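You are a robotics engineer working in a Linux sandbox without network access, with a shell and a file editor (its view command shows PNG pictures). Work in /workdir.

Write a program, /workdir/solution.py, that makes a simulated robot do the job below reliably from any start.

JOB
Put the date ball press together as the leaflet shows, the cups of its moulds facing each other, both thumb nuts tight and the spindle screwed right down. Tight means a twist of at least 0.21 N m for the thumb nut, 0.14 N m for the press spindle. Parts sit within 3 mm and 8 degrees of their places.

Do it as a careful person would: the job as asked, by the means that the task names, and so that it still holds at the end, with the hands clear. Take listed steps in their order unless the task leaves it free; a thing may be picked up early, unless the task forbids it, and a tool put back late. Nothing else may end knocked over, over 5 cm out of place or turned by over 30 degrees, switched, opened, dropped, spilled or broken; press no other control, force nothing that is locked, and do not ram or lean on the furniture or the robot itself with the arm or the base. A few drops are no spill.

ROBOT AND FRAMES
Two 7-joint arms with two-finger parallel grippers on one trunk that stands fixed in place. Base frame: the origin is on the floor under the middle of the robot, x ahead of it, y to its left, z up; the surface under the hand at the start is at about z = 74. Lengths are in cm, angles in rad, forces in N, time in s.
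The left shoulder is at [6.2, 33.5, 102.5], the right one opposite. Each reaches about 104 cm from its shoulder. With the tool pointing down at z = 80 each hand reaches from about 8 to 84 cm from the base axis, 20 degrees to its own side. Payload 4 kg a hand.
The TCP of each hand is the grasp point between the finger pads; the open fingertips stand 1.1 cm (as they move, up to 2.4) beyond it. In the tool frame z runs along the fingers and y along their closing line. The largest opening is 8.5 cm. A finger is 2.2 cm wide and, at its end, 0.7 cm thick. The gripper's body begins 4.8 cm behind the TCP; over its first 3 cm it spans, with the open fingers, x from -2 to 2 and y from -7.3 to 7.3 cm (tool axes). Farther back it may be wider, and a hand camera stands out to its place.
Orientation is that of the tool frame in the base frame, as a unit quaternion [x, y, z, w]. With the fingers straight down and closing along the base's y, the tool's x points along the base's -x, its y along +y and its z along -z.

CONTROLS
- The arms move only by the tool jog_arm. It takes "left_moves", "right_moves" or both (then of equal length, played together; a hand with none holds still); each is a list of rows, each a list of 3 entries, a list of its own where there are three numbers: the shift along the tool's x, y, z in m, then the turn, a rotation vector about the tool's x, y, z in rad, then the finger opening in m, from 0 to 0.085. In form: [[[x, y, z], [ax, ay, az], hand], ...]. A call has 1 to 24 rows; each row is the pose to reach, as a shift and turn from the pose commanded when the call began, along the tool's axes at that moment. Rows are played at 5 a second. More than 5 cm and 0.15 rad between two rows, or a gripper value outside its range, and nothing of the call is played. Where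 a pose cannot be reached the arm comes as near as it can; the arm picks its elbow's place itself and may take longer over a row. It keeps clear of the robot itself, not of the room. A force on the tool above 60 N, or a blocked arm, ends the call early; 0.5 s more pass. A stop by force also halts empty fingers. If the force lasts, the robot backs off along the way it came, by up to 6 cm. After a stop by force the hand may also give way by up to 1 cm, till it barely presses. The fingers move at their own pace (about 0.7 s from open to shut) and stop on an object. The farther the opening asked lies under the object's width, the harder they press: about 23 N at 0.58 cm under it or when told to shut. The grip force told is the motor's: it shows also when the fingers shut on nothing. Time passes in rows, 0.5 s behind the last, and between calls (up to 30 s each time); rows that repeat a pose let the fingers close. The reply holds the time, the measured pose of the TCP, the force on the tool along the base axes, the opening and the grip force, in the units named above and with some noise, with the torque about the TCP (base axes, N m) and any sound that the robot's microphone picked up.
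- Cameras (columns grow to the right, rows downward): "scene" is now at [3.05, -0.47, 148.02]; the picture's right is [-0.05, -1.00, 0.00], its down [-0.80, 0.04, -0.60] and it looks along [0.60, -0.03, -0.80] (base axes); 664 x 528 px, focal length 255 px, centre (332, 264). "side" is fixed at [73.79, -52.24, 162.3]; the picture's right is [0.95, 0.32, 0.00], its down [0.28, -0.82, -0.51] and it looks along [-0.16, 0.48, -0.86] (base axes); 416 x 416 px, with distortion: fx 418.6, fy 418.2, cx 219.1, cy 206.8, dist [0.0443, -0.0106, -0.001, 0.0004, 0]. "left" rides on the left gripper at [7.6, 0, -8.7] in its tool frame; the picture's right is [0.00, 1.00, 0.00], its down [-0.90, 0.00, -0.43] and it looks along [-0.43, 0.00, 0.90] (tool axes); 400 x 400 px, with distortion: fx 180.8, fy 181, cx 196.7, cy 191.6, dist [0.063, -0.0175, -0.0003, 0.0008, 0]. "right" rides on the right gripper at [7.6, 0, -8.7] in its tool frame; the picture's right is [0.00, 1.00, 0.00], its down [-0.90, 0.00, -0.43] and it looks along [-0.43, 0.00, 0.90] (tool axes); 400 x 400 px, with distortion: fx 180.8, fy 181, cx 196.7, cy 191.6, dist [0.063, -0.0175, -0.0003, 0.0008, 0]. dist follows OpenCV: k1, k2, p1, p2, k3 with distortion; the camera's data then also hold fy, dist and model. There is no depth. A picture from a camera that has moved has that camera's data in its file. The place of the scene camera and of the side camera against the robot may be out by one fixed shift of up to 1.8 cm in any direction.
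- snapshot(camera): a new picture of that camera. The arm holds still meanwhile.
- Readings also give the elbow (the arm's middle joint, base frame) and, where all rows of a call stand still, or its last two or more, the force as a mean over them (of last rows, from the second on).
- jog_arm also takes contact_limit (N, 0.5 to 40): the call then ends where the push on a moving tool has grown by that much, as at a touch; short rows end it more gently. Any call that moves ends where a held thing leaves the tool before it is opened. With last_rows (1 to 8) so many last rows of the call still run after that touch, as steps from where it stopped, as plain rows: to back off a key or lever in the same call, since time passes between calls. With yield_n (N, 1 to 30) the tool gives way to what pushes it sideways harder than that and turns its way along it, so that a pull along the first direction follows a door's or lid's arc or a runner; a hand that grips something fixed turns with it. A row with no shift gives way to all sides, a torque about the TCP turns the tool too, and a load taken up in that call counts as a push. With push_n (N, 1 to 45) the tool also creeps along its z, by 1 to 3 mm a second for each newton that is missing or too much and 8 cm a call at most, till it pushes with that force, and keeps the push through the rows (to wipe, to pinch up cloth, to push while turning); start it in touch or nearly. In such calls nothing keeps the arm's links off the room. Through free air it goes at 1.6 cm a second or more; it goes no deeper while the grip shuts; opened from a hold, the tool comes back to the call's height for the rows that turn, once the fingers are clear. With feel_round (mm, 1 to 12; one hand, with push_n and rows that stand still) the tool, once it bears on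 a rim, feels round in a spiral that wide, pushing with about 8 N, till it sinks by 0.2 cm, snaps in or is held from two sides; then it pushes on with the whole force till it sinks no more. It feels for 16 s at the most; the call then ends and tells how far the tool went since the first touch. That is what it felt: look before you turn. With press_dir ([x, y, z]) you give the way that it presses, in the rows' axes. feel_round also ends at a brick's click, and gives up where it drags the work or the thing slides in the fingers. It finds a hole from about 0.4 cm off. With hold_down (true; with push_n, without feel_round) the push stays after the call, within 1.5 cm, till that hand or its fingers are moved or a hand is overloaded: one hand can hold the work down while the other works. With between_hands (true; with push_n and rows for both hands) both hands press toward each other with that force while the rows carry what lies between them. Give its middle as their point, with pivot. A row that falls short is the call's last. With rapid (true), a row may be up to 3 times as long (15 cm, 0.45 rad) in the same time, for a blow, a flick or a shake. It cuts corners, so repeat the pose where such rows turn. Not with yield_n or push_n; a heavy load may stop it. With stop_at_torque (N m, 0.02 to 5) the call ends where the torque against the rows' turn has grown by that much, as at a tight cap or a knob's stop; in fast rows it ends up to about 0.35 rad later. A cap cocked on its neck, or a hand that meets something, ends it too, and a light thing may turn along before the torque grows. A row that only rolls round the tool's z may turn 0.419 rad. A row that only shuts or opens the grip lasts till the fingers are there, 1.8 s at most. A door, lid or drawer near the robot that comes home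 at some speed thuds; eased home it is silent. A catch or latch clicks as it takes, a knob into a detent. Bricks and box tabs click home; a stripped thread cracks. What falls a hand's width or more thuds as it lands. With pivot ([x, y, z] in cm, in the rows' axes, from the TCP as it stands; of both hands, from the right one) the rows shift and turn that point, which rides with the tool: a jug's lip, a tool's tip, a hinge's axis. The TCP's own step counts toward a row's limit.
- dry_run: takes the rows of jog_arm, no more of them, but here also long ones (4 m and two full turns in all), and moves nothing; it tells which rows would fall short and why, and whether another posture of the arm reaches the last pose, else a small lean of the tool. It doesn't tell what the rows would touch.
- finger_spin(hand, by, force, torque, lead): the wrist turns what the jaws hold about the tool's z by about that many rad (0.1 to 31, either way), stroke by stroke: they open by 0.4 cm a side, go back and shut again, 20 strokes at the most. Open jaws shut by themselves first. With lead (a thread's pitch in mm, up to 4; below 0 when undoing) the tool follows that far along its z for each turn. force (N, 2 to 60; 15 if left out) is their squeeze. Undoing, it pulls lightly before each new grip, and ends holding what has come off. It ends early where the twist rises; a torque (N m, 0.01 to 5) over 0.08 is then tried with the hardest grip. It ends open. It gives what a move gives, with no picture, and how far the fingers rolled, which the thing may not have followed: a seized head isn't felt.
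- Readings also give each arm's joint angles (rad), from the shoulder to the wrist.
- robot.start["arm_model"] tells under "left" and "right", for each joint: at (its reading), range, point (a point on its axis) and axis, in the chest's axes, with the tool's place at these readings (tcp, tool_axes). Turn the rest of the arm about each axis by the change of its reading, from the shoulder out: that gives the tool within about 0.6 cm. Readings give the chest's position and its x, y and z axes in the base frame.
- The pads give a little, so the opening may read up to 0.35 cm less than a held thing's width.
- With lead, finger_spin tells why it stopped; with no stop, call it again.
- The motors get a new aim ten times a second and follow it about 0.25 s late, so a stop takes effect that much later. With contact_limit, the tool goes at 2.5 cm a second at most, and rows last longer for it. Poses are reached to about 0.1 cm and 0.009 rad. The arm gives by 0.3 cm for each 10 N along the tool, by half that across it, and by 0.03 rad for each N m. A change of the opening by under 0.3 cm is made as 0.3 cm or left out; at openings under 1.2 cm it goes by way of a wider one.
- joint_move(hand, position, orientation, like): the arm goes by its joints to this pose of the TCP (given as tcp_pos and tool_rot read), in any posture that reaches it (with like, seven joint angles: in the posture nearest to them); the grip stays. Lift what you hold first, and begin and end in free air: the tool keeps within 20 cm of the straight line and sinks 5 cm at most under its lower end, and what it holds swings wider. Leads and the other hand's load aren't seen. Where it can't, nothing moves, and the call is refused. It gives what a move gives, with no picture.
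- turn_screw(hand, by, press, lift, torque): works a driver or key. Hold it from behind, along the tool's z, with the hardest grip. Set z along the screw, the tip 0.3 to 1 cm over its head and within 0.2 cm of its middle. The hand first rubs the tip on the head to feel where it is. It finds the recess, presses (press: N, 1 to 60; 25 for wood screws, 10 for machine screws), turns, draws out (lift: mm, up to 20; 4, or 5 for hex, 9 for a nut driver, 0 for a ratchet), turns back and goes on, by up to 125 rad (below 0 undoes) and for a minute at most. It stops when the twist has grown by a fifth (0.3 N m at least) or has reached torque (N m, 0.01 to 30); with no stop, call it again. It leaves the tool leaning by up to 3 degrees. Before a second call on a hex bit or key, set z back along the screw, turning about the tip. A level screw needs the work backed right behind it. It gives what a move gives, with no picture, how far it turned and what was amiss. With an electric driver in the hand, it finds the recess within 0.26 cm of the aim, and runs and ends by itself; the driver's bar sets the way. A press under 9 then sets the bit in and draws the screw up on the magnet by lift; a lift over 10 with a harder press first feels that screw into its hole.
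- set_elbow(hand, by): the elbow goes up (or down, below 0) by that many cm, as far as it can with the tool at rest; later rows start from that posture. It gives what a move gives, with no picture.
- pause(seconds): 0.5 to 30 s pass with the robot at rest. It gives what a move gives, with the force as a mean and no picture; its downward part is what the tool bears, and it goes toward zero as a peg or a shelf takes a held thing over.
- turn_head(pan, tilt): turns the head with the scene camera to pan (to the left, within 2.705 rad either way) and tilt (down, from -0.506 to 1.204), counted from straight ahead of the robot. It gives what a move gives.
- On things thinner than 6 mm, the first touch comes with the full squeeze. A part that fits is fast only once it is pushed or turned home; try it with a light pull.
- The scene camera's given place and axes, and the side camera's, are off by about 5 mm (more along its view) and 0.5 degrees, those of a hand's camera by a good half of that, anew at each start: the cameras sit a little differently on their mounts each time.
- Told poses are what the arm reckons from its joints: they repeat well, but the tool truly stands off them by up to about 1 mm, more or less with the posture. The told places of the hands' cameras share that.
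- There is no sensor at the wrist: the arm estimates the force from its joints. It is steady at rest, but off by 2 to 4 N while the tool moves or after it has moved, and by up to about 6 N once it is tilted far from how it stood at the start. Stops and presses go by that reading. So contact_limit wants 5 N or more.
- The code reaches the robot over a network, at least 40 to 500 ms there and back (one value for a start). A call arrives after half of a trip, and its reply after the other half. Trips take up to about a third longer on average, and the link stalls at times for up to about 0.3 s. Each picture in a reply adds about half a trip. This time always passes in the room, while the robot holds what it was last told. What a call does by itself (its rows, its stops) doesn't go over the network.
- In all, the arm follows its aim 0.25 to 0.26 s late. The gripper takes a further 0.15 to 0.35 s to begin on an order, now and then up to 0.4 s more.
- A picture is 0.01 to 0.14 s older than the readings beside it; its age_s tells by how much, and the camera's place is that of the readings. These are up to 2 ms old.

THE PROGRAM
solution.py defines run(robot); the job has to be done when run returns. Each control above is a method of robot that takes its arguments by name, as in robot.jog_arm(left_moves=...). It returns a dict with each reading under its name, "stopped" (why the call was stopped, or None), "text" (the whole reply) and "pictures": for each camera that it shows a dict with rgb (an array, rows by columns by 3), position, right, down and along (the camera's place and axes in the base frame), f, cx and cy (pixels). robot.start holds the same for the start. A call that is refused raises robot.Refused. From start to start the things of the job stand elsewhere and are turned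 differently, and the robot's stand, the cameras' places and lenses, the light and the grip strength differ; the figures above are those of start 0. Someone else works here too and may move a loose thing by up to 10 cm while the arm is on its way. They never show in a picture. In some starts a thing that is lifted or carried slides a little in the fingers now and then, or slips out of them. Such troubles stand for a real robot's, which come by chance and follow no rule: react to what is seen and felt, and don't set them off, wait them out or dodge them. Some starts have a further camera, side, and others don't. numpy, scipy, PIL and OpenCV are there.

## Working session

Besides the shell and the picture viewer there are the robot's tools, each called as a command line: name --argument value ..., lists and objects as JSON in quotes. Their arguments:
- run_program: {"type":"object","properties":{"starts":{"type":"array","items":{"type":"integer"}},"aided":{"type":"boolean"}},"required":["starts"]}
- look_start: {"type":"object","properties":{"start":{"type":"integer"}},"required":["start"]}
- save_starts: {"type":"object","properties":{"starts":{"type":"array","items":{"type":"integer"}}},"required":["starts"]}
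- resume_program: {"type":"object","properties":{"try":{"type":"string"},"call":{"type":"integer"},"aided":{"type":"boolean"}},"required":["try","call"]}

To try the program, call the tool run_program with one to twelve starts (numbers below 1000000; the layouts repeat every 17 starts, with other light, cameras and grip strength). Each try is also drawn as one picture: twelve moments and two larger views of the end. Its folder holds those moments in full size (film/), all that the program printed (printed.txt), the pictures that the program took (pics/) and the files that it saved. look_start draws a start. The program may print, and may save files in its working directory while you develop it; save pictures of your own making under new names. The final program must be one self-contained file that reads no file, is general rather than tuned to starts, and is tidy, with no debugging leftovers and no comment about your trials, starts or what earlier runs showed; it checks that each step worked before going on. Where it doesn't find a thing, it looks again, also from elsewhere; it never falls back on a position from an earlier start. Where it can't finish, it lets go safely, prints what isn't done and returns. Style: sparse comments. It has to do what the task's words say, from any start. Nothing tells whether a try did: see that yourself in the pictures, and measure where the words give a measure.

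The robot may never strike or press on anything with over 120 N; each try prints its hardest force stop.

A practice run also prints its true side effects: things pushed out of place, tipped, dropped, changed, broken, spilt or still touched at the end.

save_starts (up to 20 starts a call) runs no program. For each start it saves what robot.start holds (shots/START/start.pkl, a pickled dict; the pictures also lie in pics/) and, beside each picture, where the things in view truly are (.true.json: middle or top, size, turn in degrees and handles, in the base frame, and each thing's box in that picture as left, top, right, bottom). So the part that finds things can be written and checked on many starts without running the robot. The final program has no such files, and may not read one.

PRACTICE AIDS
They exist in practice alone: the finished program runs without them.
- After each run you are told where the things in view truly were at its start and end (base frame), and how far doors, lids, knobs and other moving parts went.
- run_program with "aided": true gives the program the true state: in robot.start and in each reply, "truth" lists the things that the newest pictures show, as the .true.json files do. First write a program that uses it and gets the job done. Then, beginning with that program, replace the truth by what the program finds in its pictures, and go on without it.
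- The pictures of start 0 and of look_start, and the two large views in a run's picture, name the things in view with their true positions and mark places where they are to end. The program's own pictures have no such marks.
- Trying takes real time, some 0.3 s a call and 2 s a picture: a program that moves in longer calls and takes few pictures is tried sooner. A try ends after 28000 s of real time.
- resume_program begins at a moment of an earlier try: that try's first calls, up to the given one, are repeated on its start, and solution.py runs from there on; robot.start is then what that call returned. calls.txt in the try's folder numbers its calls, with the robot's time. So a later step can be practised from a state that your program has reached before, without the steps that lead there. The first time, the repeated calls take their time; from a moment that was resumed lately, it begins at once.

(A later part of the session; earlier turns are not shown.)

```bash
cd /workdir && cat dev/src/g_job.py
```

```text
# ---------------------------------------------------------------- the job

# In the leaflet's order: each part, with its place along the base and its height when put on.
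STEPS = (("lower mould", 0, 2.9), ("spring", POST, 5.2), ("spring", -POST, 5.2), ("upper mould", 0, 7.5),
         ("bar", 0, 10.4), ("nut", POST, 12.95), ("nut", -POST, 12.95), ("spindle", 0, 15.9))
# Pitch (mm), the twist to run down to (N m), and the height when tight.
THREADS = {"nut": (1.25, 0.27, 12.15), "spindle": (1.5, 0.2, 14.9)}
SURVEY = ((48, 34, 20, 0), (67, 38, 20, -8), (66, 18, 0, -8), (50, 10, 0, 0))
ORBIT = ((0, 0, 0, 26), (10, 15, 5, 24), (60, 12, 5, 24), (90, -12, 0, 24),
         (120, 0, -5, 28), (180, 12, 0, 24), (180, -12, -5, 26), (240, 0, 5, 26))
NEAR = 54
TRIES = 12


def trail(pose, post, goal):
    """The poses that the base takes as one post is drawn to the goal."""
    back, poses = unit((pose.p - post) * [1, 1, 0]), []
    for head, after in zip(np.linspace(post, goal, 13), np.linspace(post, goal, 13)[1:]):
        back = unit(head + 14 * back - after)
        poses.append(level(*(after + POST * back)[:2], TABLE, np.arctan2(back[1], back[0])))
    return poses


class Job:
    def __init__(self, robot):
        self.link, self.scene = Link(robot), Scene()
        self.arms = [Arm(self.link, side, self.scene) for side in ("left", "right")]
        self.active, self.done = self.arms[0], 0

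    @property
    def press(self):
        return self.scene.nearest("base")

    def other(self, arm):
        return self.arms[arm is self.arms[0]]

    def use(self, arm):
        self.other(arm).park()
        self.active = arm
        return arm

    def arm_for(self, point):
        return self.use(min(self.arms, key=lambda arm: (arm.load is not None, -arm.sign * point[1])))

    def retry(self, action, *arguments):
        for attempt in range(TRIES):
            try:
                return action(*arguments)
            except Trouble as trouble:
                print(f"trying again: {trouble}")
                if attempt == TRIES - 1:
                    raise

    # ------------------------------------------------ looking

    def survey(self, variant=0):
        views = []
        for arm in (arm for arm in self.arms if not arm.load):
            self.use(arm).open(8.5)
            for x, y, yaw, pitch in np.array(SURVEY) + [(0, 0, 0, 0), (-10, -4, 25, 0), (0, 10, 40, -4)][variant % 3]:
                arm.travel(Pose([x, y * arm.sign, 101], pointing_down(rad(yaw) * arm.sign, rad(pitch))))
                views.append(arm.look())
        return views

    def examine(self, thing, strictness=1.0):
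        """Looks closely at where a thing should be; gives the arm that has seen it, or None."""
        for swing in (0, 1.2):
            target = thing.points.mean(0)
            arm = self.arm_for(target)
            arm.open(8.5)
            distance, yaw, spread = 18 if thing.kind in SMALL else 24, arm.yaw_over(target) + swing * arm.sign, 6
            on_edge = thing.is_on_edge
            if on_edge:
                yaw, spread = yaw + wrapped(thing.pose.yaw - yaw - arm.sign) + arm.sign, 14
            try:
                views = [arm.aim_at(target, distance, sideways, yaw) for sideways in (-spread, spread)]
            except OutOfReach:
                break
            self.scene.refresh(views, thing)
            finds = [self.scene.fit(thing, thing.pose, views)] + self.scene.search(thing, views, round_about(target, 13))
            quality, pose = max(((q * thing.credit(pose), pose) for q, pose in finds), key=lambda find: find[0])
            if quality > strictness * CONVINCING[thing.kind]:
                thing.pose, was = pose, thing.pose
                if pose.distance(was) < 4 and on_edge >= thing.is_on_edge:
                    return arm
            elif quality < 0.5 * CONVINCING[thing.kind]:
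                break
        return None

    def follow_up(self, thing, views, region, strictness=1.0):
        for thing.pose in self.scene.suspects(thing, views, region):
            arm = self.examine(thing, strictness)
            if arm:
                return arm
        return None

    def look_round(self, thing):
        place, views = thing.pose.p, []
        arm = self.arm_for(place)
        for sideways, swing in (-7, -0.6), (7, 0), (0, 1.2):
            with suppress(OutOfReach):
                views.append(arm.aim_at(place, 30, sideways, arm.yaw_over(place) + arm.sign * swing))
        return views and self.follow_up(thing, views, round_about(place, 22))

    def find(self, thing):
        """Looks for a thing where it was, then round there, then over the whole table."""
        last = thing.pose
        arm = self.examine(thing)
        if not arm and thing is not self.press:
            self.find(self.press)
        arm = arm or self.look_round(thing)
        for variant in range(3):
            if not arm:
                thing.upset = True
                arm = self.follow_up(thing, self.survey(variant), WHOLE_TABLE, 1 - 0.15 * variant)
        if not arm:
            thing.pose = last
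            raise Lost(f"the {thing.kind} is not to be found")
        if thing.kind == "base" and thing.pose.R[:, 0] @ last.R[:, 0] < 0:
            thing.pose = thing.pose @ level(0, 0, 0, np.pi)
        return arm

    def look_again(self, arm, thing):
        """Checks from the hand's own place that a thing is still where it was seen."""
        quality, thing.pose = settle(thing.outline, [thing.pose], square(0.6, 0.1), [arm.look()], self.scene.cover(thing),
                                     trust([0.5, 0.5, 0.03, 0.02, 0.02, 0.05]))[0]
        if quality < max(0.7 * CONVINCING[thing.kind], 0.3):
            raise Trouble(f"the {thing.kind} is no longer where it was")

    # ------------------------------------------------ getting ready

    def draw_near(self):
        """Draws the base by a post to where both hands can work on it from straight above."""
        press = self.press
        self.find(press)
        while press.pose.p[0] > NEAR:
            others = np.vstack([thing.points for thing in self.scene.others(press)])

            def merit(goal):
                gaps = [distances(others, moved(press.shape.solids, pose)).min() for pose in trail(press.pose, near_post(), goal)]
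                return min(*gaps, 3) + min(gaps[-1], 7) / 2 - abs(goal[1]) / 10

            def near_post():
                return min(press.pose([[POST, 0, 8.3], [-POST, 0, 8.3]]), key=lambda post: post[0])

            goal = max((np.array([40, y, TABLE + 8.3]) for y in range(-12, 13, 2)), key=merit)
            arm, way = self.arm_for(near_post()), near_post() - goal
            R = pointing_down(np.arctan2(way[1], way[0]) + arm.sign * np.pi / 2)
            arm.open(4.5)
            arm.travel(Pose(near_post(), R).back(11), Pose(near_post(), R), Pose(goal, R))
            self.look_again(arm, press)
            self.close_on(arm, Pose(near_post(), R), 1.2, "post")
            try:
                arm.glide(Pose(goal, R), 1.5)
            finally:
                press.pose = trail(press.pose, near_post(), arm.pose.p * [1, 1, 0] + goal[2] * UP)[-1]
                self.withdraw(arm, 4.5, 10)
            self.find(press)

    def calibrate(self):
        press = self.press
        for arm in self.arms:
            self.use(arm).open(8.5)
            views = [arm.aim_at(press.pose.p + 6 * UP, distance, sideways, rad(yaw) * arm.sign, rad(pitch))
                     for yaw, pitch, sideways, distance in ORBIT]
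            cover = self.scene.cover(press)
            press.pose = calibrate(press.shape, self.scene.fit(press, press.pose, views)[1], views, cover)
            if min(agreement(press.shape, press.pose, [view], cover) for view in views) < 0.2:
                arm.camera.mount = Pose()
                raise Trouble("the views of the base do not agree")

    def get_ready(self):
        self.scene.take_stock(self.survey())
        self.draw_near()
        self.calibrate()
        self.scene.take_stock(self.survey())

    # ------------------------------------------------ handling

    def withdraw(self, arm, opening, distance=BACK):
        if arm.load:
            arm.let_go()
        arm.open(min(opening, 8.5))
        arm.glide(arm.pose.back(distance), 2.0)

    def close_on(self, arm, tool, width, name):
        opening, start = arm.opening, tool.back((tool.p - arm.pose.p) @ tool.axis)
        arm.adjust(start)
        arm.glide(tool.back(2.0), 1.0, limit=7) or arm.glide(tool, 0.25, limit=7)
        if (tool.p - arm.pose.p) @ tool.axis > 0.45:
            arm.glide(start, 1.5)
            raise Trouble(f"the fingers met something on their way to the {name}")
        if abs(arm.shut() - width) > 0.45:
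            gap = arm.gap
            self.withdraw(arm, opening)
            raise Trouble(f"the fingers closed to {gap:.1f} cm on the {name}")

    def slide_free(self, arm, thing):
        """Drags a hemmed-in thing a little way under the fingertips."""
        for tool, way in ways_to_drag(arm, thing):
            if arm.can_go(tool.back(BACK), tool, tool + DRAG * way):
                arm.open(DRAG_GAP)
                arm.travel(tool.back(BACK), tool, tool + DRAG * way)
                arm.glide(tool.back(1.5), 1.5, limit=7)
                if arm.lower(2.2):
                    arm.jog(np.outer(np.linspace(0, DRAG, 16), [*way, 0, 0, 0]), push_n=7)
                    thing.pose, thing.upset = thing.pose + DRAG / 2 * way, True
                return self.withdraw(arm, DRAG_GAP)

    def fetch(self, thing, arm=None):
        """Picks a thing up, if possible in a grasp fit for mounting it; gives the arm that has it."""
        arm = arm or self.find(thing)
        grasp = choose_grasp(arm, thing)
        if not (grasp and grasp.direct):
            second = choose_grasp(self.other(arm), thing)
            if second and (not grasp or second.cost < grasp.cost - 1):
                arm, grasp = self.use(self.other(arm)), second
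        if not grasp:
            self.slide_free(arm, thing)
            raise Trouble(f"the fingers had no room to take the {thing.kind}")
        relative = thing.pose.inverse @ grasp.tool
        arm.open(grasp.opening)
        arm.travel(grasp.tool.back(BACK), grasp.tool)
        thing.failed_grasps.append(grasp.tool)
        self.look_again(arm, thing)
        self.close_on(arm, thing.pose @ relative, grasp.grip.width, thing.kind)
        thing.failed_grasps.clear()
        arm.take(thing, grasp)
        start = arm.pose
        if arm.glide(start + 1.5 * UP, 0.3, limit=12):
            arm.glide(start, 0.5, limit=12)
            self.withdraw(arm, grasp.opening)
            raise Trouble(f"the {thing.kind} does not come away")
        arm.glide(arm.way_up(arm.pose)[0], 2.0)
        arm.look()
        return arm

    def turn_over(self, giver):
        """Passes a plate to the other hand, which takes it from the opposite side; gives that arm."""
        taker, plate, width = self.other(giver), giver.load, giver.held_gap
        for arm in taker, giver:
            meeting = Pose([48, 0, 108], pointing_down(arm.sign * np.pi / 2, np.pi / 2))
            arm.travel(meeting.back(14), meeting)
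        giver.glide(meeting, 2.0)
        giver.look()
        carried = giver.carried
        R = turn_between(-meeting.axis, carried.axis * -np.sign(carried.axis @ meeting.axis)) @ tipped(180, UP) @ meeting.R
        tool = Pose(carried.p + R @ [3.3, 0, 0.9 - tip_length(width)], R)
        taker.open(width + 2.4)
        taker.glide(tool.back(BACK), 2.0)
        self.close_on(taker, tool, width, plate.kind)
        self.withdraw(giver, width + 2.4, 12)
        taker.take(plate, Grasp(0.0, tool, GRIPS[plate.kind][0], False))
        return self.use(taker)

    def set_down(self, arm):
        """Lays the load on a free part of the table, as nearly at rest as the hand can lean."""
        thing, solids, options = arm.load, self.scene.solids(), []
        at_rest = rad(SPINDLE_AT_REST) * (thing.kind == "spindle")
        for yaw in range(0, 360, 30):
            R = pointing_down(rad(yaw))
            axis = R @ arm.hold.axis
            about = np.cross(axis, UP) if abs(axis[2]) < 0.99 else R[:, 1]
            R = turn(unit(about) * np.clip(angle(axis, UP) - at_rest, -rad(50), rad(50))) @ R
            for x, y in grid(range(41, 57, 5), range(10, 53, 6)):
                tool = Pose([x, y * arm.sign, 0], R)
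                tool += (TABLE - arm.lowest(tool)) * UP
                free = distances(corners(arm.body(tool)), solids).min()
                options.append((min(free, 5) - tool.distance(arm.pose) / 30 - angle(R[:, 0], arm.pose.R[:, 0]) / 2, tool))
        tools = [tool for _, tool in sorted(options, key=lambda option: -option[0])]
        for is_possible, count in (arm.can_glide, 50), (arm.can_go, len(tools)):
            for tool in tools[:count]:
                if self.scene.room(arm.body(tool))[1] > 1.5 and is_possible(tool + 3 * UP, tool):
                    arm.travel(tool + 3 * UP, tool)
                    arm.lower(3.6)
                    thing.upset = True
                    return self.withdraw(arm, arm.gap + 2)
        raise Trouble(f"there is no room to lay the {thing.kind} down")

    # ------------------------------------------------ mounting

    def seating(self, arm, R, place):
        """The pose of the tool, turned least from R, that has the load at its place."""
        seat = self.press.pose @ place
        R = turn_between(R @ arm.hold.axis, UP) @ R
        if arm.load.kind in PLATES:
            R = turn(wrapped(seat.yaw - Pose(R=R @ arm.hold.R).yaw) * UP) @ R
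        return Pose(seat.p - R @ arm.hold.p, R)

    def way_in(self, arm, place):
        """The best poses for mounting the load: two to look from, one over its place, and where it is let go."""
        options, hand, is_plate = [], hand_solids(round(arm.gap + 1.2, 1)), arm.load.kind in PLATES
        rise = (STUD_TOP + arm.load.shape.depth(np.eye(3)) + 0.8 - place.p[2]) * UP
        for yaw in range(0, 360, 180 if is_plate else 20):
            tool = self.seating(arm, pointing_down(self.press.pose.yaw + rad(yaw)), place)
            for short in (0, 0.4, 0.8, 1.2) if arm.load.kind == "spring" else (0,):
                room = min(self.scene.room(moved(hand, tool + short * UP)))
                if room > 0.25:
                    options.append((short - min(room, 1.5) / 2 + angle(tool.R[:, 1], arm.pose.R[:, 1]) / 3, tool, short))
                    break
        for is_possible in (arm.can_glide, arm.can_go):
            for _, tool, short in sorted(options, key=lambda option: option[0]):
                aside = tool.R[:, 1] * (9 if is_plate else 4)
                poses = [tool + shift for shift in (rise + aside + 1.5 * UP, rise - aside + 1.5 * UP, rise, short * UP)]
                if is_possible(*poses):
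                    return poses, rise, short * UP
        arm.can_mount = False
        raise Trouble(f"the {arm.load.kind} cannot be brought to its place in this grasp")

    def mount(self, arm, place):
        kind, press, views = arm.load.kind, self.press, []
        poses, rise, short = self.way_in(arm, place)
        for k in range(3):
            arm.travel(*poses[k:])
            views.append(arm.look())
        if not arm.can_mount:
            raise Trouble(f"the {kind} has shifted in the fingers")
        quality, pose = self.scene.fit(press, press.pose, views)
        if quality < CONVINCING["base"]:
            self.find(press)
            raise Trouble("the press is no longer where it was")
        press.pose = pose
        tool = self.seating(arm, arm.pose.R, place)
        arm.adjust(tool + rise)
        is_on = self.start_thread(arm, tool) if kind in THREADS else self.push_home(arm, tool + short)
        if not is_on and not arm.glide(arm.pose + (tool.p + rise - arm.pose.p)[2] * UP, 0.3, limit=10):
            arm.look()
            raise Trouble(f"the {kind} did not go on")
        self.withdraw(arm, arm.gap + 1.2, 3)

    def push_home(self, arm, tool):
        """Lowers the load, and feels for the way on wherever it comes to bear too early."""
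        def height():
            return arm.pose.p[2] - tool.p[2]

        is_spring = arm.load.kind == "spring"
        for _ in range(3):
            bears = arm.lower(height() + (0 if is_spring else 0.7))
            before = height()
            if before > 0.5:
                arm.feel_round(3, 8)
            if not 0.5 < height() < before - 0.2:
                break
        return (bears or is_spring) and height() < 0.5 and np.linalg.norm((arm.pose.p - tool.p)[:2]) < 0.7

    def start_thread(self, arm, tool):
        """Sets the load onto its thread, which has taken it once it withstands a light pull."""
        above = arm.pose
        for radius in (2, 3, 5):
            if not arm.lower(arm.pose.p[2] - tool.p[2] + 0.8):
                return False
            arm.feel_round(radius, 13)
            bearing = arm.pose
            if abs(arm.gap - arm.held_gap) > 0.35:
                return False
            arm.glide(bearing + 1.4 * UP, 0.12, limit=6)
            if arm.pose.distance(bearing) < 0.25 or arm.glide(above, 0.3, limit=11):
                arm.glide(bearing, 0.2, limit=6)
                return True
            arm.adjust(above)
        return False

    def look_at_press(self, part, place):
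        """Two close views of a place on the press, whose pose they correct."""
        for _ in range(2):
            arm, press, seat = self.active, self.press, self.press.pose @ place
            arm.open(8.5)
            views = [arm.aim_at(seat.p, 24 if part.kind in PLATES else 18, sideways, arm.sign * 1.1, rad(-20)) for sideways in (-5, 5)]
            cover = np.vstack([self.scene.cover(press, part), grown(moved(part.shape.solids, seat), -0.1)])
            quality, pose = settle(press.shape, [press.pose], square(1, 0.15), views, cover, LEVEL)[0]
            if quality > CONVINCING["base"]:
                press.pose = pose
                return views
            self.find(press)
        raise Trouble("the press is not seen clearly")

    def height_on_press(self, part, place):
        """Looks for a part on its post or in its hole; gives how far over its place it sits, or None."""
        views = self.look_at_press(part, place)
        seat = self.press.pose @ place
        spins = (0, 0.26, 0.52, 0.78) if part.kind == "spindle" else (0,)
        shifts = grid([0], [0], np.arange(-0.4, STUD_TOP + 2 - place.p[2] + 4 * (part.kind == "spindle"), 0.1))
        guesses = [seat @ level(0, 0, 0, spin) for spin in spins]
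        quality, pose = settle(part.outline, guesses, shifts, views, self.scene.cover(part), trust([0.1, 0.1, 0.5, 0.05, 0.05, 0.1]))[0]
        if quality < 0.42:
            return None
        part.pose = pose
        return pose.p[2] - seat.p[2]

    def screw_down(self, arm, part):
        pitch, twist, _ = THREADS[part.kind]
        grip = GRIPS[part.kind][0]
        tool = Pose(part.pose.p + (tip_length(grip.width) - grip.reaches[0]) * UP, pointing_down(arm.yaw_over(part.pose.p) + arm.sign))
        arm.open(grip.width + 1.6)
        arm.travel(tool.back(BACK), tool)
        self.close_on(arm, tool, grip.width, part.kind)
        rolled, reply = 0.0, {"stopped": None}
        try:
            while rolled < 52 and not reply["stopped"]:
                reply = arm.act("finger_spin", hand=arm.side, by=min(31, 53 - rolled), force=15, torque=twist, lead=pitch)
                rolled += max(abs(reply["fingers rolled"]), 1)
            if reply["stopped"]:
                arm.act("finger_spin", hand=arm.side, by=1.0, force=15, torque=1.5 * twist, lead=pitch)
        finally:
            self.withdraw(arm, grip.width + 1.6, 4)
        return "twist" in (reply["stopped"] or "")

    def add(self, part, place):
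        """One go at a step, from wherever the last one has left the part."""
        holder = next((arm for arm in self.arms if arm.load), None)
        if holder and holder.can_mount:
            try:
                self.mount(self.use(holder), place)
            finally:
                holder.can_mount = False
        else:
            if holder:
                is_upside_down = part.kind in PLATES and holder.hold.axis[2] > 0.5
                self.set_down(self.turn_over(holder) if is_upside_down else self.use(holder))
            near = np.linalg.norm((part.pose.p - self.press.pose(place.p))[:2]) < (12 if part.upset else 3)
            height = self.height_on_press(part, place) if near else None
            if height is None or height > 0.7:
                holder = self.fetch(part, None if height is None else self.active)
                if not holder.can_mount:
                    raise Trouble(f"the {part.kind} has to be laid down for a better grasp")
                self.mount(holder, place)
        height = self.height_on_press(part, place)
        if height is None or height > 0.7:
            raise Trouble(f"the {part.kind} is not seen at its place")
        if part.kind in THREADS:
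            tight = self.screw_down(self.active, part)
            place = level(*place.p[:2], THREADS[part.kind][2])
            height = self.height_on_press(part, place)
            if not tight or height is None or height > 0.35:
                raise Trouble(f"the {part.kind} is not screwed down")
        self.scene.things.remove(part)
        self.press.shape = Shape().add(self.press.shape, Pose()).add(part.shape, place)

    def work(self):
        self.retry(self.get_ready)
        for kind, x, z in STEPS[self.done:]:
            self.retry(self.add, self.scene.nearest(kind), level(x, 0, z))
            self.done += 1
            print(f"the {kind} is in place")

    def stand_clear(self):
        for arm in sorted(self.arms, key=lambda arm: arm.sign * arm.pose.p[1]):
            try:
                if arm.load:
                    self.set_down(arm)
                arm.park()
                arm.open(8.5)
            except Trouble as trouble:
                print(trouble)


def run(robot):
    job = Job(robot)
    try:
        job.work()
    except (Trouble, Lost) as trouble:
        print(f"giving up: {trouble}; not done: {', '.join(kind for kind, _, _ in STEPS[job.done:])}")
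    finally:
        job.stand_clear()
```

```bash
cd /workdir && cat dev/t35.py; cat dev/harness.py | head -120
```

```text
import glob,re,collections,sys,numpy as np
Q=collections.defaultdict(list); ends=collections.Counter(); last=[]
for f in sorted(sum((glob.glob(f'runs/{r}_start*/log.txt') for r in sys.argv[1:]),[])):
    L=open(f).read().split('\n'); spins=[]
    for l in L:
        if 'finger_spin' in l: spins.append((float(re.search(r'rolled: (-?[\d.]+)',l).group(1)),'twist' in l))
        elif spins and ' height ' in l:
            ends[tuple(s[1] for s in spins[-2:])]+=1; last.append((spins[-1][0],sum(s[0] for s in spins))); spins=[]
        m=re.search(r' height (\S+) q([\d.]+) (\w+)',l)
        if m: Q['height',m.group(3),m.group(1)!='None'].append(float(m.group(2)))
        m=re.search(r' again q([\d.]+) (\w+)',l)
        if m: Q['again',m.group(2),True].append(float(m.group(1)))
        m=re.search(r' press q([\d.]+)',l)
        if m: Q['press','',True].append(float(m.group(1)))
for k in sorted(Q): print(k,len(Q[k]),'min %.2f p5 %.2f med %.2f max %.2f'%(min(Q[k]),np.percentile(Q[k],5),np.median(Q[k]),max(Q[k])))
print(ends); a=np.array(last); print('last spin',np.percentile(a[:,0],[0,50,95,100]),'total',np.percentile(a[:,1],[0,5,50,95,100]))


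# ================================================================ dev harness
import pickle as _pickle, time as _time
np.set_printoptions(precision=2, suppress=True, linewidth=200)
_KIND={'press base':'base','lower mould':'lower mould','upper mould':'upper mould','bridge bar':'bar','coil spring':'spring','thumb nut':'nut','press spindle':'spindle','peg board':'peg board','mould board':'mould board','leaflet':'leaflet'}
_CENTRE={'base':[0,0,6.15],'upper mould':[0,0,.15],'bar':[0,0,.5],'nut':[0,0,-.25],'spindle':[0,0,-2.6],'peg board':[0,0,1.6],'mould board':[0,0,.5],'leaflet':[9.65,0,13.25]}
_S=dict(truth=[],calls=0,t=0.0,job=None,views=0,t0=_time.time())
_log=open('log.txt','w'); _vf=open('views.pkl','wb')
def _say(*a): print('%4d %6.1f'%(_S['calls'],_S['t']),*a,file=_log,flush=True)
def _err(kind,pose):
    c=pose(_CENTRE.get(kind,[0,0,0])); T=[o for o in _S['truth'] if _KIND.get(o['name'])==kind]
    if not T: return '%s %s t%.0f'%(kind,c,np.degrees(pose.tilt))
    o=min(T,key=lambda o:np.linalg.norm(c-o['centre'])); out='%s %s err %s t%.0f/%d'%(kind,c,c-o['centre'],np.degrees(pose.tilt),o['tilt'])
    if kind in PLATES+('base',): out+=' dyaw %.1f'%((np.degrees(pose.yaw)-o['yaw']+90)%180-90)
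    return out
def _wrap(owner,name,after,before=None):
    get=(lambda:owner[name]) if isinstance(owner,dict) else (lambda:getattr(owner,name)); f=get()
    def g(*a,**k):
        if before: before(*a,**k)
        r=f(*a,**k)
        if after: after(r,*a,**k)
        return r
    owner.__setitem__(name,g) if isinstance(owner,dict) else setattr(owner,name,g)
def _called(r,link,control,**k):
    _S['calls']+=1; _S['t']=r.get('time',_S['t'])
    if r.get('truth'): _S['truth']=r['truth']
    s=k.get('hand') or ('left' if 'left_moves' in k else 'right')
    if control=='finger_spin' or 'feel_round' in k or r.get('stopped'):
        extra=[l for l in r['text'].split('\n') if 'since the first' in l or 'rolled' in l]
        _say('   ',control,s,'feel' if 'feel_round' in k else '',np.array(r.get(s+'_tcp_pos',0)),'F',r.get(s+'_ft_force'),'gap',r.get(s+'_finger_gap'),extra,(r.get('stopped') or '').split(';')[0][-60:])
    for l in r['text'].split('\n'):
        if any(w in l for w in('sound','thud','crack','click','heard')): _say('    SOUND',l)
    if control=='joint_move': _say('    joint_move',s,np.array(k['position']))
_wrap(Link,'__call__',_called)
def _looked(v,arm):
    _S['views']+=1; J=_S['job']
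    p=dict(arm.link.readings['pictures'][arm.side]); p['rgb']=cv2.imencode('.png',np.asarray(p['rgb']))[1]
    _pickle.dump(dict(call=_S['calls'],side=arm.side,pic=p,tool=(v.tool.p,v.tool.R),gap=arm.gap,mount=(arm.camera.mount.p,arm.camera.mount.R),truth=_S['truth'],done=J.done,
        load=arm.load and (arm.load.kind,arm.hold.p,arm.hold.R),taken=(arm.taken.p,arm.taken.R),hung=arm.hung,things=[(t.kind,t.pose.p,t.pose.R,t.upset) for t in arm.scene.things]),_vf); _vf.flush()
_wrap(Arm,'look',_looked)
_settle=settle
def settle(*a,**k):
    r=_settle(*a,**k); _S['q']=r[0][0] if r else 0; return r
_wrap(Arm,'measure_hold',lambda r,arm,v:_say('  hold q%.2f'%_S['q'],arm.hold.p,'pitch %.1f'%np.degrees(angle(arm.hold.axis,-UP)),_err(arm.load.kind,arm.carried)))
_wrap(Arm,'take',lambda r,arm,thing,grip:_say('  took gap',arm.gap,'force',arm.reading('gripper_force'),arm.hold.p,'pitch %.1f'%np.degrees(angle(arm.hold.axis,-UP))))
_wrap(Scene,'take_stock',lambda r,sc,v:_say('stock',' '.join('%s(%.0f,%.0f)'%(t.kind[:3],*t.pose.p[:2]) for t in sc.things)))
_wrap(Scene,'search',lambda r,sc,thing,views,region,count=1,floor=0:len(views)<4 and _say('  search',[('%.2f'%q,_err(thing.kind,p)) for q,p in r[:1]]))
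_wrap(Job,'examine',lambda r,j,t,*a:_say(' examine',r and r.side,_err(t.kind,t.pose)))
_wrap(Job,'look_again',lambda r,j,a,t:_say(' again q%.2f'%_S['q'],_err(t.kind,t.pose)))
_wrap(Job,'calibrate',lambda r,j:_say('calibrated',_err('base',j.press.pose)))
_wrap(Job,'way_in',lambda r,j,a,p:_say(' way_in yaw %.0f lean %.0f short %.1f'%(np.degrees(r[0][0].yaw)+180,np.degrees(angle(r[0][0].axis,-UP)),r[2][2])))
_wrap(Job,'push_home',lambda r,j,a,tool:_say(' pushed',r,a.pose.p-tool.p),lambda j,a,tool:_say(' push_home',_err('base',j.press.pose),'off',a.pose.p-tool.p))
_wrap(Job,'height_on_press',lambda r,j,part,place:_say(' height',r if r is None else round(r,2),'q%.2f'%_S['q'],_err(part.kind,part.pose)))
_wrap(Job,'start_thread',lambda r,j,a,tool:_say(' threaded',r,a.pose.p-tool.p),lambda j,a,tool:_say(' start_thread',_err('base',j.press.pose),'off',a.pose.p-tool.p))
_wrap(Job,'look_at_press',lambda r,j,part,place:_say('  press q%.2f'%_S['q'],_err('base',j.press.pose)))
_wrap(Job,'set_down',None,lambda j,a:_say(' set_down'))
_wrap(Job,'add',None,lambda j,part,place:_say('ADD',part.kind,place.p,'cpu %.0f real %.0f'%(_time.process_time(),_time.time()-_S['t0'])))
_wrap(Job,'__init__',lambda r,j,robot:_S.update(job=j))
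_wrap(globals(),'choose_grasp',lambda g,arm,t:_say(' no grasp',arm.side) if not g else _say(' grasp',arm.side,'cost %.2f'%g.cost,'direct' if g.direct else 'RELAY','w',g.grip.width,'open %.1f'%g.opening,'lean %.0f yaw %.0f'%(np.degrees(angle(g.tool.axis,-UP)),np.degrees(g.tool.yaw)+180),'room',np.array(arm.scene.room(moved(hand_solids(round(g.opening,1)),g.tool),t))))
_init=Trouble.__init__
def _trouble(self,*a): _init(self,*a); _say('TROUBLE' if type(self) is Trouble else 'TROUBLE reach:',*a,'(q%.2f)'%_S.get('q',0))
Trouble.__init__=_trouble
import traceback as _tb, os as _os
def print(*a,**k):
    if 'file' in k: k['file'].write(' '.join(map(str,a))+'\n'); k['file'].flush()
    else: _log.write('PRINT '+' '.join(map(str,a))+'\n'); _log.flush()
def _dump(j):
    th=lambda t:(t.kind,t.pose.p,t.pose.R,t.upset)
    _pickle.dump(dict(calls=_S['calls'],readings={k:v for k,v in j.link.readings.items() if k!='pictures'},things=[th(t) for t in j.scene.things],done=j.done,active=j.arms.index(j.active),
        arms=[dict(mount=(a.camera.mount.p,a.camera.mount.R),opening=a.opening,load=a.load and th(a.load),hold=a.hold and (a.hold.p,a.hold.R),held_gap=a.held_gap,taken=(a.taken.p,a.taken.R),hung=a.hung,can=a.can_mount) for a in j.arms]),open('state_%d.pkl'%_S['calls'],'wb'))
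_wrap(Job,'add',None,lambda j,*a:_dump(j)); _wrap(Job,'mount',None,lambda j,*a:(_dump(j),_say(' mount')))
_run=run
def run(robot):
    if 'arm_model' not in robot.start or robot.start.get('time',0)>0:
        st=_pickle.load(open(open('/workdir/dev/resume.txt').read().strip(),'rb')); _S['calls']=st['calls']
        robot.start={**st['readings'],**robot.start}
        def mk(t):
            o=Thing(t[0],Pose(t[1],t[2])); o.upset=t[3]; return o
        def restore(r,j,robot):
            j.scene.things=[mk(t) for t in st['things']]; j.done=st['done']; j.active=j.arms[st['active']]
            for a,d in zip(j.arms,st['arms']):
                a.camera.mount=Pose(*d['mount']); a.opening=d['opening']; a.held_gap=d['held_gap']; a.hung=d.get('hung',UP); a.can_mount=d.get('can',True); a.taken=Pose(*d.get('taken',d['hold'] or ())); a.load=d['load'] and mk(d['load']); a.hold=d['hold'] and Pose(*d['hold'])
            for kind,x,z in STEPS[:j.done]: j.press.shape=Shape().add(j.press.shape,Pose()).add(SHAPES[kind],level(x,0,THREADS[kind][2] if kind in THREADS else z))
        _wrap(Job,'__init__',restore); Job.get_ready=lambda j:None
    try: _run(robot)
    except Exception: _log.write(_tb.format_exc()); _log.flush(); __builtins__['print']('CRASH') if isinstance(__builtins__,dict) else __builtins__.print('CRASH')
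    _say('END done',_S['job'].done,'cpu %.0f real %.0f'%(_time.process_time(),_time.time()-_S['t0']))

# ---- practice only: let parts fall on their way, to exercise the recovery
_MODE=open('/workdir/dev/mode.txt').read().split() if _os.path.exists('/workdir/dev/mode.txt') else []
if _MODE[:1]==['drop']:
    _rng=np.random.default_rng(int(_time.time()*1e3)%2**31); _D=dict(step=-1,left=None)
    def _took(r,arm,thing,grasp):
        J=_S['job']
        if _D['step']!=J.done:
            _D['step']=J.done; _D['left']=_rng.uniform(5,60) if _rng.random()<float(_MODE[1]) else None
    _wrap(Arm,'take',_took); _glide=Arm.glide
    def _dropping(arm,goal,stride=3.5,limit=None):
        if arm.load and _D['left'] is not None and not limit:
            d=arm.pose.distance(goal)
            if d>_D['left']:
                s=_D['left']/d; _D['left']=None; _glide(arm,arm.pose.nudged(arm.pose.step_to(goal)*s),stride)
                thing=arm.let_go(); arm.open(min(arm.gap+2,8.5)); arm.stand(2)
                _say('DROP',thing.kind,thing.pose.p)
                thing.pose,thing.upset=thing.resting(thing.pose.p,thing.pose.R,TABLE),True
                raise Trouble('dropped on purpose')
            _D['left']-=d
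        return _glide(arm,goal,stride,limit)
    Arm.glide=_dropping
    _wrap(Job,'push_home',None,lambda *a:_D.update(left=None)); _wrap(Job,'start_thread',None,lambda *a:_D.update(left=None))
if _MODE[:1]==['flip']:
    _rng=np.random.default_rng(int(_time.time()*1e3)%2**31)
    class _Held(Exception): pass
    def _mount(j,arm,place):
        arm.look(); _say('HELD',_err(arm.load.kind,arm.carried)); raise _Held()
    def _hold(j,thing):
        try: j.retry(j.add,thing,level(0,0,2.9))
        except _Held: pass
        arm=next(a for a in j.arms if a.load); arm.can_mount=False; return arm
```

```bash
cd /workdir && grep -h "finger_spin" runs/032_start*/log.txt | head -20 | cut -c1-330
```

```text
 313  661.0     finger_spin right  [40.47  0.28 88.59] F [1.7, 0.7, 0.5] gap 4.22 ['fingers rolled: 17.977'] 
 314  721.9     finger_spin right  [40.43  0.27 88.41] F [1.2, 1.1, 0.2] gap 4.14 ['fingers rolled: 12.566'] 
 315  775.5     finger_spin right  [40.42  0.26 88.39] F [2.7, -1.2, 0.0] gap 4.11 ['fingers rolled: 7.662'] the twist at the wrist rose to the torque asked for
 316  782.9     finger_spin right  [40.43  0.25 88.39] F [2.7, -0.5, 0.8] gap 3.96 ['fingers rolled: 0.995'] 
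 369  947.7     finger_spin right  [56.06 -0.51 88.51] F [3.5, -0.5, 0.6] gap 4.25 ['fingers rolled: 17.453'] 
 370 1020.2     finger_spin right  [56.01 -0.53 88.21] F [2.5, 0.6, 0.2] gap 3.92 ['fingers rolled: 15.708'] 
 371 1060.1     finger_spin right  [55.97 -0.41 88.16] F [4.0, 0.1, 0.7] gap 3.92 ['fingers rolled: 5.847'] the twist at the wrist rose to the torque asked for
 372 1067.2     finger_spin right  [55.98 -0.45 88.14] F [3.7, 1.0, 1.7] gap 3.96 ['fingers rolled: 0.995'] 
 421 1233.6     finger_spin right  [48.26 -0.06 90.6 ] F [2.3, 1.8, 0.3] gap 6.73 ['fingers rolled: 17.802'] 
 422 1294.8     finger_spin right  [48.2  -0.09 90.21] F [2.3, 0.4, 0.2] gap 6.73 ['fingers rolled: 12.392'] 
 423 1349.7     finger_spin right  [48.21 -0.07 90.02] F [2.2, 0.3, -0.5] gap 6.77 ['fingers rolled: 7.418'] the twist at the wrist rose to the torque asked for
 424 1362.4     finger_spin right  [48.23 -0.1  89.97] F [3.2, -0.5, -0.1] gap 6.73 ['fingers rolled: 0.017'] the twist at the wrist rose to the torque asked for
 309  735.5     finger_spin right  [40.33  1.9  88.37] F [-0.4, -1.2, -0.8] gap 3.89 ['fingers rolled: 17.977'] 
 310  796.0     finger_spin right  [40.33  1.92 88.22] F [-1.8, -0.7, -0.7] gap 3.89 ['fingers rolled: 12.566'] 
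 311  856.5     finger_spin right  [40.31  1.94 87.99] F [-1.9, -0.3, -0.9] gap 3.89 ['fingers rolled: 7.47'] the twist at the wrist rose to the torque asked for
 312  868.7     finger_spin right  [40.37  1.93 88.01] F [-0.8, -0.5, -0.3] gap 3.89 ['fingers rolled: 0.017'] the twist at the wrist rose to the torque asked for
 364 1042.8     finger_spin right  [55.08 -3.21 88.61] F [0.5, -0.8, -0.1] gap 4.12 ['fingers rolled: 17.628'] 
 365 1102.8     finger_spin right  [55.13 -3.15 88.47] F [-1.5, -0.2, -1.2] gap 4.12 ['fingers rolled: 12.566'] 
 366 1154.8     finger_spin right  [55.06 -3.19 88.41] F [-0.3, -1.2, -0.7] gap 3.92 ['fingers rolled: 7.208'] the twist at the wrist rose to the torque asked for
 367 1166.8     finger_spin right  [55.02 -3.18 88.41] F [-0.5, -0.2, -0.8] gap 3.92 ['fingers rolled: 0.017'] the twist at the wrist rose to the torque asked for
```

```bash
cd /workdir && for f in runs/0{28,30,31,32}_start*/log.txt; do n=$(grep -c "rolled: 0.9" $f); if [ $n -gt 0 ]; then echo "$f $n force $(grep -m2 -o 'force [0-9.]*' $f | tr '\n' ' ') parts: $(grep 'rolled: 0.9' $f | awk '{print $4,$7,$8}' | tr '\n' ';')"; fi; done; echo; for f in runs/032_start*/log.txt; do echo "$f $(grep -o 'force [0-9.]*' $f | head -3| tr '\n' ' ') $(grep -o 'rolled: 0\.[0-9]*' $f | tr '\n' ' ')"; done; ls runs/032_start87 | head -40
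```

```text
runs/028_start56/log.txt 1 force force 23.6 force   parts: right 88.07] F;
runs/028_start58/log.txt 1 force force 27.3 force   parts: right 88.15] F;
runs/028_start60/log.txt 1 force force 24.7 force   parts: right 88.24] F;
runs/030_start67/log.txt 2 force force 23.4 force   parts: right 88.3 ];right 88.47] F;
runs/030_start70/log.txt 2 force force 25.0 force   parts: right 88.24] F;right 88.1 ];
runs/031_start78/log.txt 2 force force 21.1 force 20.5  parts: right 87.7 ];right 87.71] F;
runs/031_start82/log.txt 2 force force 27.2 force 27.0  parts: right 88.12] F;right 87.98] F;
runs/031_start84/log.txt 2 force force 23.5 force 23.7  parts: right 87.99] F;right 88.14] F;
runs/032_start87/log.txt 2 force force 24.2 force   parts: right 88.39] F;right 88.14] F;
runs/032_start91/log.txt 1 force force 37.6 force   parts: right 88.14] F;
runs/032_start92/log.txt 1 force force 22.2 force 21.5  parts: right 88.25] F;
runs/032_start98/log.txt 2 force force 24.9 force   parts: right 88.1 ];right 88.07] F;

runs/032_start87/log.txt force 24.2 force  force 24.2  rolled: 0.995 rolled: 0.995 rolled: 0.017 
runs/032_start88/log.txt force 42.4 force  force 42.8  rolled: 0.017 rolled: 0.017 rolled: 0.017 
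runs/032_start89/log.txt force 42.8 force  force 43.0  rolled: 0.017 rolled: 0.332 rolled: 0.035 
runs/032_start90/log.txt force 34.7 force 35.2 force   rolled: 0.035 rolled: 0.017 rolled: 0.035 
runs/032_start91/log.txt force 37.6 force  force 37.7  rolled: 0.017 rolled: 0.995 rolled: 0.035 
runs/032_start92/log.txt force 22.2 force 21.5 force   rolled: 0.017 rolled: 0.995 rolled: 0.035 
runs/032_start93/log.txt force 40.4 force  force 40.9  rolled: 0.017 rolled: 0.017 rolled: 0.035 
runs/032_start94/log.txt force 42.9 force  force 42.7  rolled: 0.017 rolled: 0.192 rolled: 0.035 
runs/032_start95/log.txt force 41.3 force  force 40.7  rolled: 0.035 rolled: 0.017 rolled: 0.035 
runs/032_start96/log.txt force 33.8 force  force 34.0  rolled: 0.017 rolled: 0.017 rolled: 0.035 
runs/032_start97/log.txt force 33.7 force  force 33.3  rolled: 0.017 rolled: 0.017 rolled: 0.035 
runs/032_start98/log.txt force 24.9 force  force 24.5  rolled: 0.995 rolled: 0.995 rolled: 0.035 
calls.txt
film
film.png
log.txt
pics
printed.txt
solution.py
state_111.pkl
state_130.pkl
state_147.pkl
state_165.pkl
state_184.pkl
state_202.pkl
state_219.pkl
state_237.pkl
state_252.pkl
state_269.pkl
state_286.pkl
state_325.pkl
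state_341.pkl
state_381.pkl
state_395.pkl
state_96.pkl
views.pkl
```

```bash
cd /workdir && grep -B8 -A4 "rolled: 0.995" runs/032_start91/log.txt | cut -c1-220; echo; grep -B4 -A3 "rolled: 0.332" runs/032_start89/log.txt | cut -c1-220; echo; grep -B4 -A3 "rolled: 0.192" runs/032_start94/log.txt | cut -c1-220; echo; grep -n "finger_spin" runs/032_start91/calls.txt | cut -c1-400; cat runs/032_start91/printed.txt | head -50
```

```text
 346  940.5     jog_arm right feel [40.59  0.04 88.63] F [0.8, -3.5, 8.5] gap 2.59 ['the right tool went since the first touch: [-0.01, 0.0, -0.01]'] 
 347  942.8     jog_arm right  [40.59  0.   88.66] F [2.5, -2.2, 0.8] gap 2.59 [] hand): the force on the tool changed by as much as was asked
 348  944.1  threaded True [-0.05 -0.05 -0.14]
 355  952.9   press q0.67 base [48.48  0.21 80.13] err [0.08 0.01 0.03] t0/0 dyaw 0.4
 355  952.9  height -0.08 q0.86 nut [40.67  0.03 86.62] err [ 0.07  0.03 -0.08] t2/0
 364 1036.5     finger_spin right  [40.58  0.04 88.39] F [2.4, -2.2, -0.7] gap 4.2 ['fingers rolled: 17.977'] 
 365 1096.6     finger_spin right  [40.48  0.05 88.19] F [1.9, -2.7, -0.1] gap 4.2 ['fingers rolled: 12.566'] 
 366 1149.2     finger_spin right  [40.56  0.05 88.11] F [1.7, -1.7, 1.1] gap 4.2 ['fingers rolled: 7.522'] the twist at the wrist rose to the torque asked for
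 367 1165.0     finger_spin right  [40.58  0.05 88.14] F [2.6, -2.1, -0.8] gap 4.2 ['fingers rolled: 0.995'] 
 374 1177.3   press q0.68 base [48.48  0.2  80.11] err [ 0.08 -0.    0.01] t0/0 dyaw 0.4
 374 1177.3  height -0.06 q0.88 nut [40.68  0.04 85.83] err [ 0.08  0.04 -0.07] t2/0
PRINT the nut is in place
 374 1177.3 ADD spindle [ 0.   0.  15.9] cpu 61 real 1431

 393  956.3  height -0.12 q0.89 nut [40.15 -0.13 86.57] err [ 0.05 -0.03 -0.13] t1/0
 402 1038.5     finger_spin right  [40.08 -0.05 88.41] F [0.8, 1.2, -1.1] gap 4.07 ['fingers rolled: 17.977'] 
 403 1098.8     finger_spin right  [40.19 -0.05 88.27] F [0.7, -1.0, -1.0] gap 3.88 ['fingers rolled: 12.566'] 
 404 1152.2     finger_spin right  [40.13 -0.09 88.18] F [1.9, 1.6, 0.0] gap 3.91 ['fingers rolled: 7.837'] the twist at the wrist rose to the torque asked for
 405 1165.0     finger_spin right  [40.13 -0.09 88.2 ] F [2.2, 0.2, 0.5] gap 4.1 ['fingers rolled: 0.332'] the twist at the wrist rose to the torque asked for
 412 1176.5   press q0.79 base [47.98  0.48 80.12] err [ 0.08 -0.22  0.02] t0/0 dyaw 0.3
 412 1176.5  height -0.09 q0.91 nut [40.2  -0.15 85.78] err [ 0.1  -0.15 -0.12] t1/0
PRINT the nut is in place

 361  983.1  height -0.08 q0.81 nut [55.32  6.35 86.63] err [ 0.02 -0.15 -0.07] t1/0
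 368 1062.5     finger_spin right  [55.25  6.39 88.44] F [-1.1, 2.4, -1.4] gap 4.08 ['fingers rolled: 17.453'] 
 369 1122.1     finger_spin right  [55.21  6.39 88.23] F [-0.5, 2.3, -0.6] gap 4.13 ['fingers rolled: 12.392'] 
 370 1175.0     finger_spin right  [55.2   6.43 88.09] F [-2.0, 2.0, -0.7] gap 3.92 ['fingers rolled: 7.854'] the twist at the wrist rose to the torque asked for
 371 1187.5     finger_spin right  [55.18  6.44 88.11] F [-1.0, 2.8, -1.6] gap 4.13 ['fingers rolled: 0.192'] the twist at the wrist rose to the torque asked for
 379 1202.9   press q0.73 base [47.71  8.56 80.17] err [-0.09 -0.14  0.07] t0/0 dyaw -0.5
 379 1202.9  height -0.04 q0.82 nut [55.32  6.34 85.88] err [ 0.02 -0.16 -0.02] t1/0
PRINT the nut is in place

313:313 743.9 s finger_spin
314:314 817.4 s finger_spin
315:315 857.8 s finger_spin
316:316 870.2 s finger_spin
364:364 1036.5 s finger_spin
365:365 1096.6 s finger_spin
366:366 1149.2 s finger_spin
367:367 1165.0 s finger_spin
417:417 1339.8 s finger_spin
418:418 1402.7 s finger_spin
419:419 1474.2 s finger_spin
420:420 1487.0 s finger_spin
```

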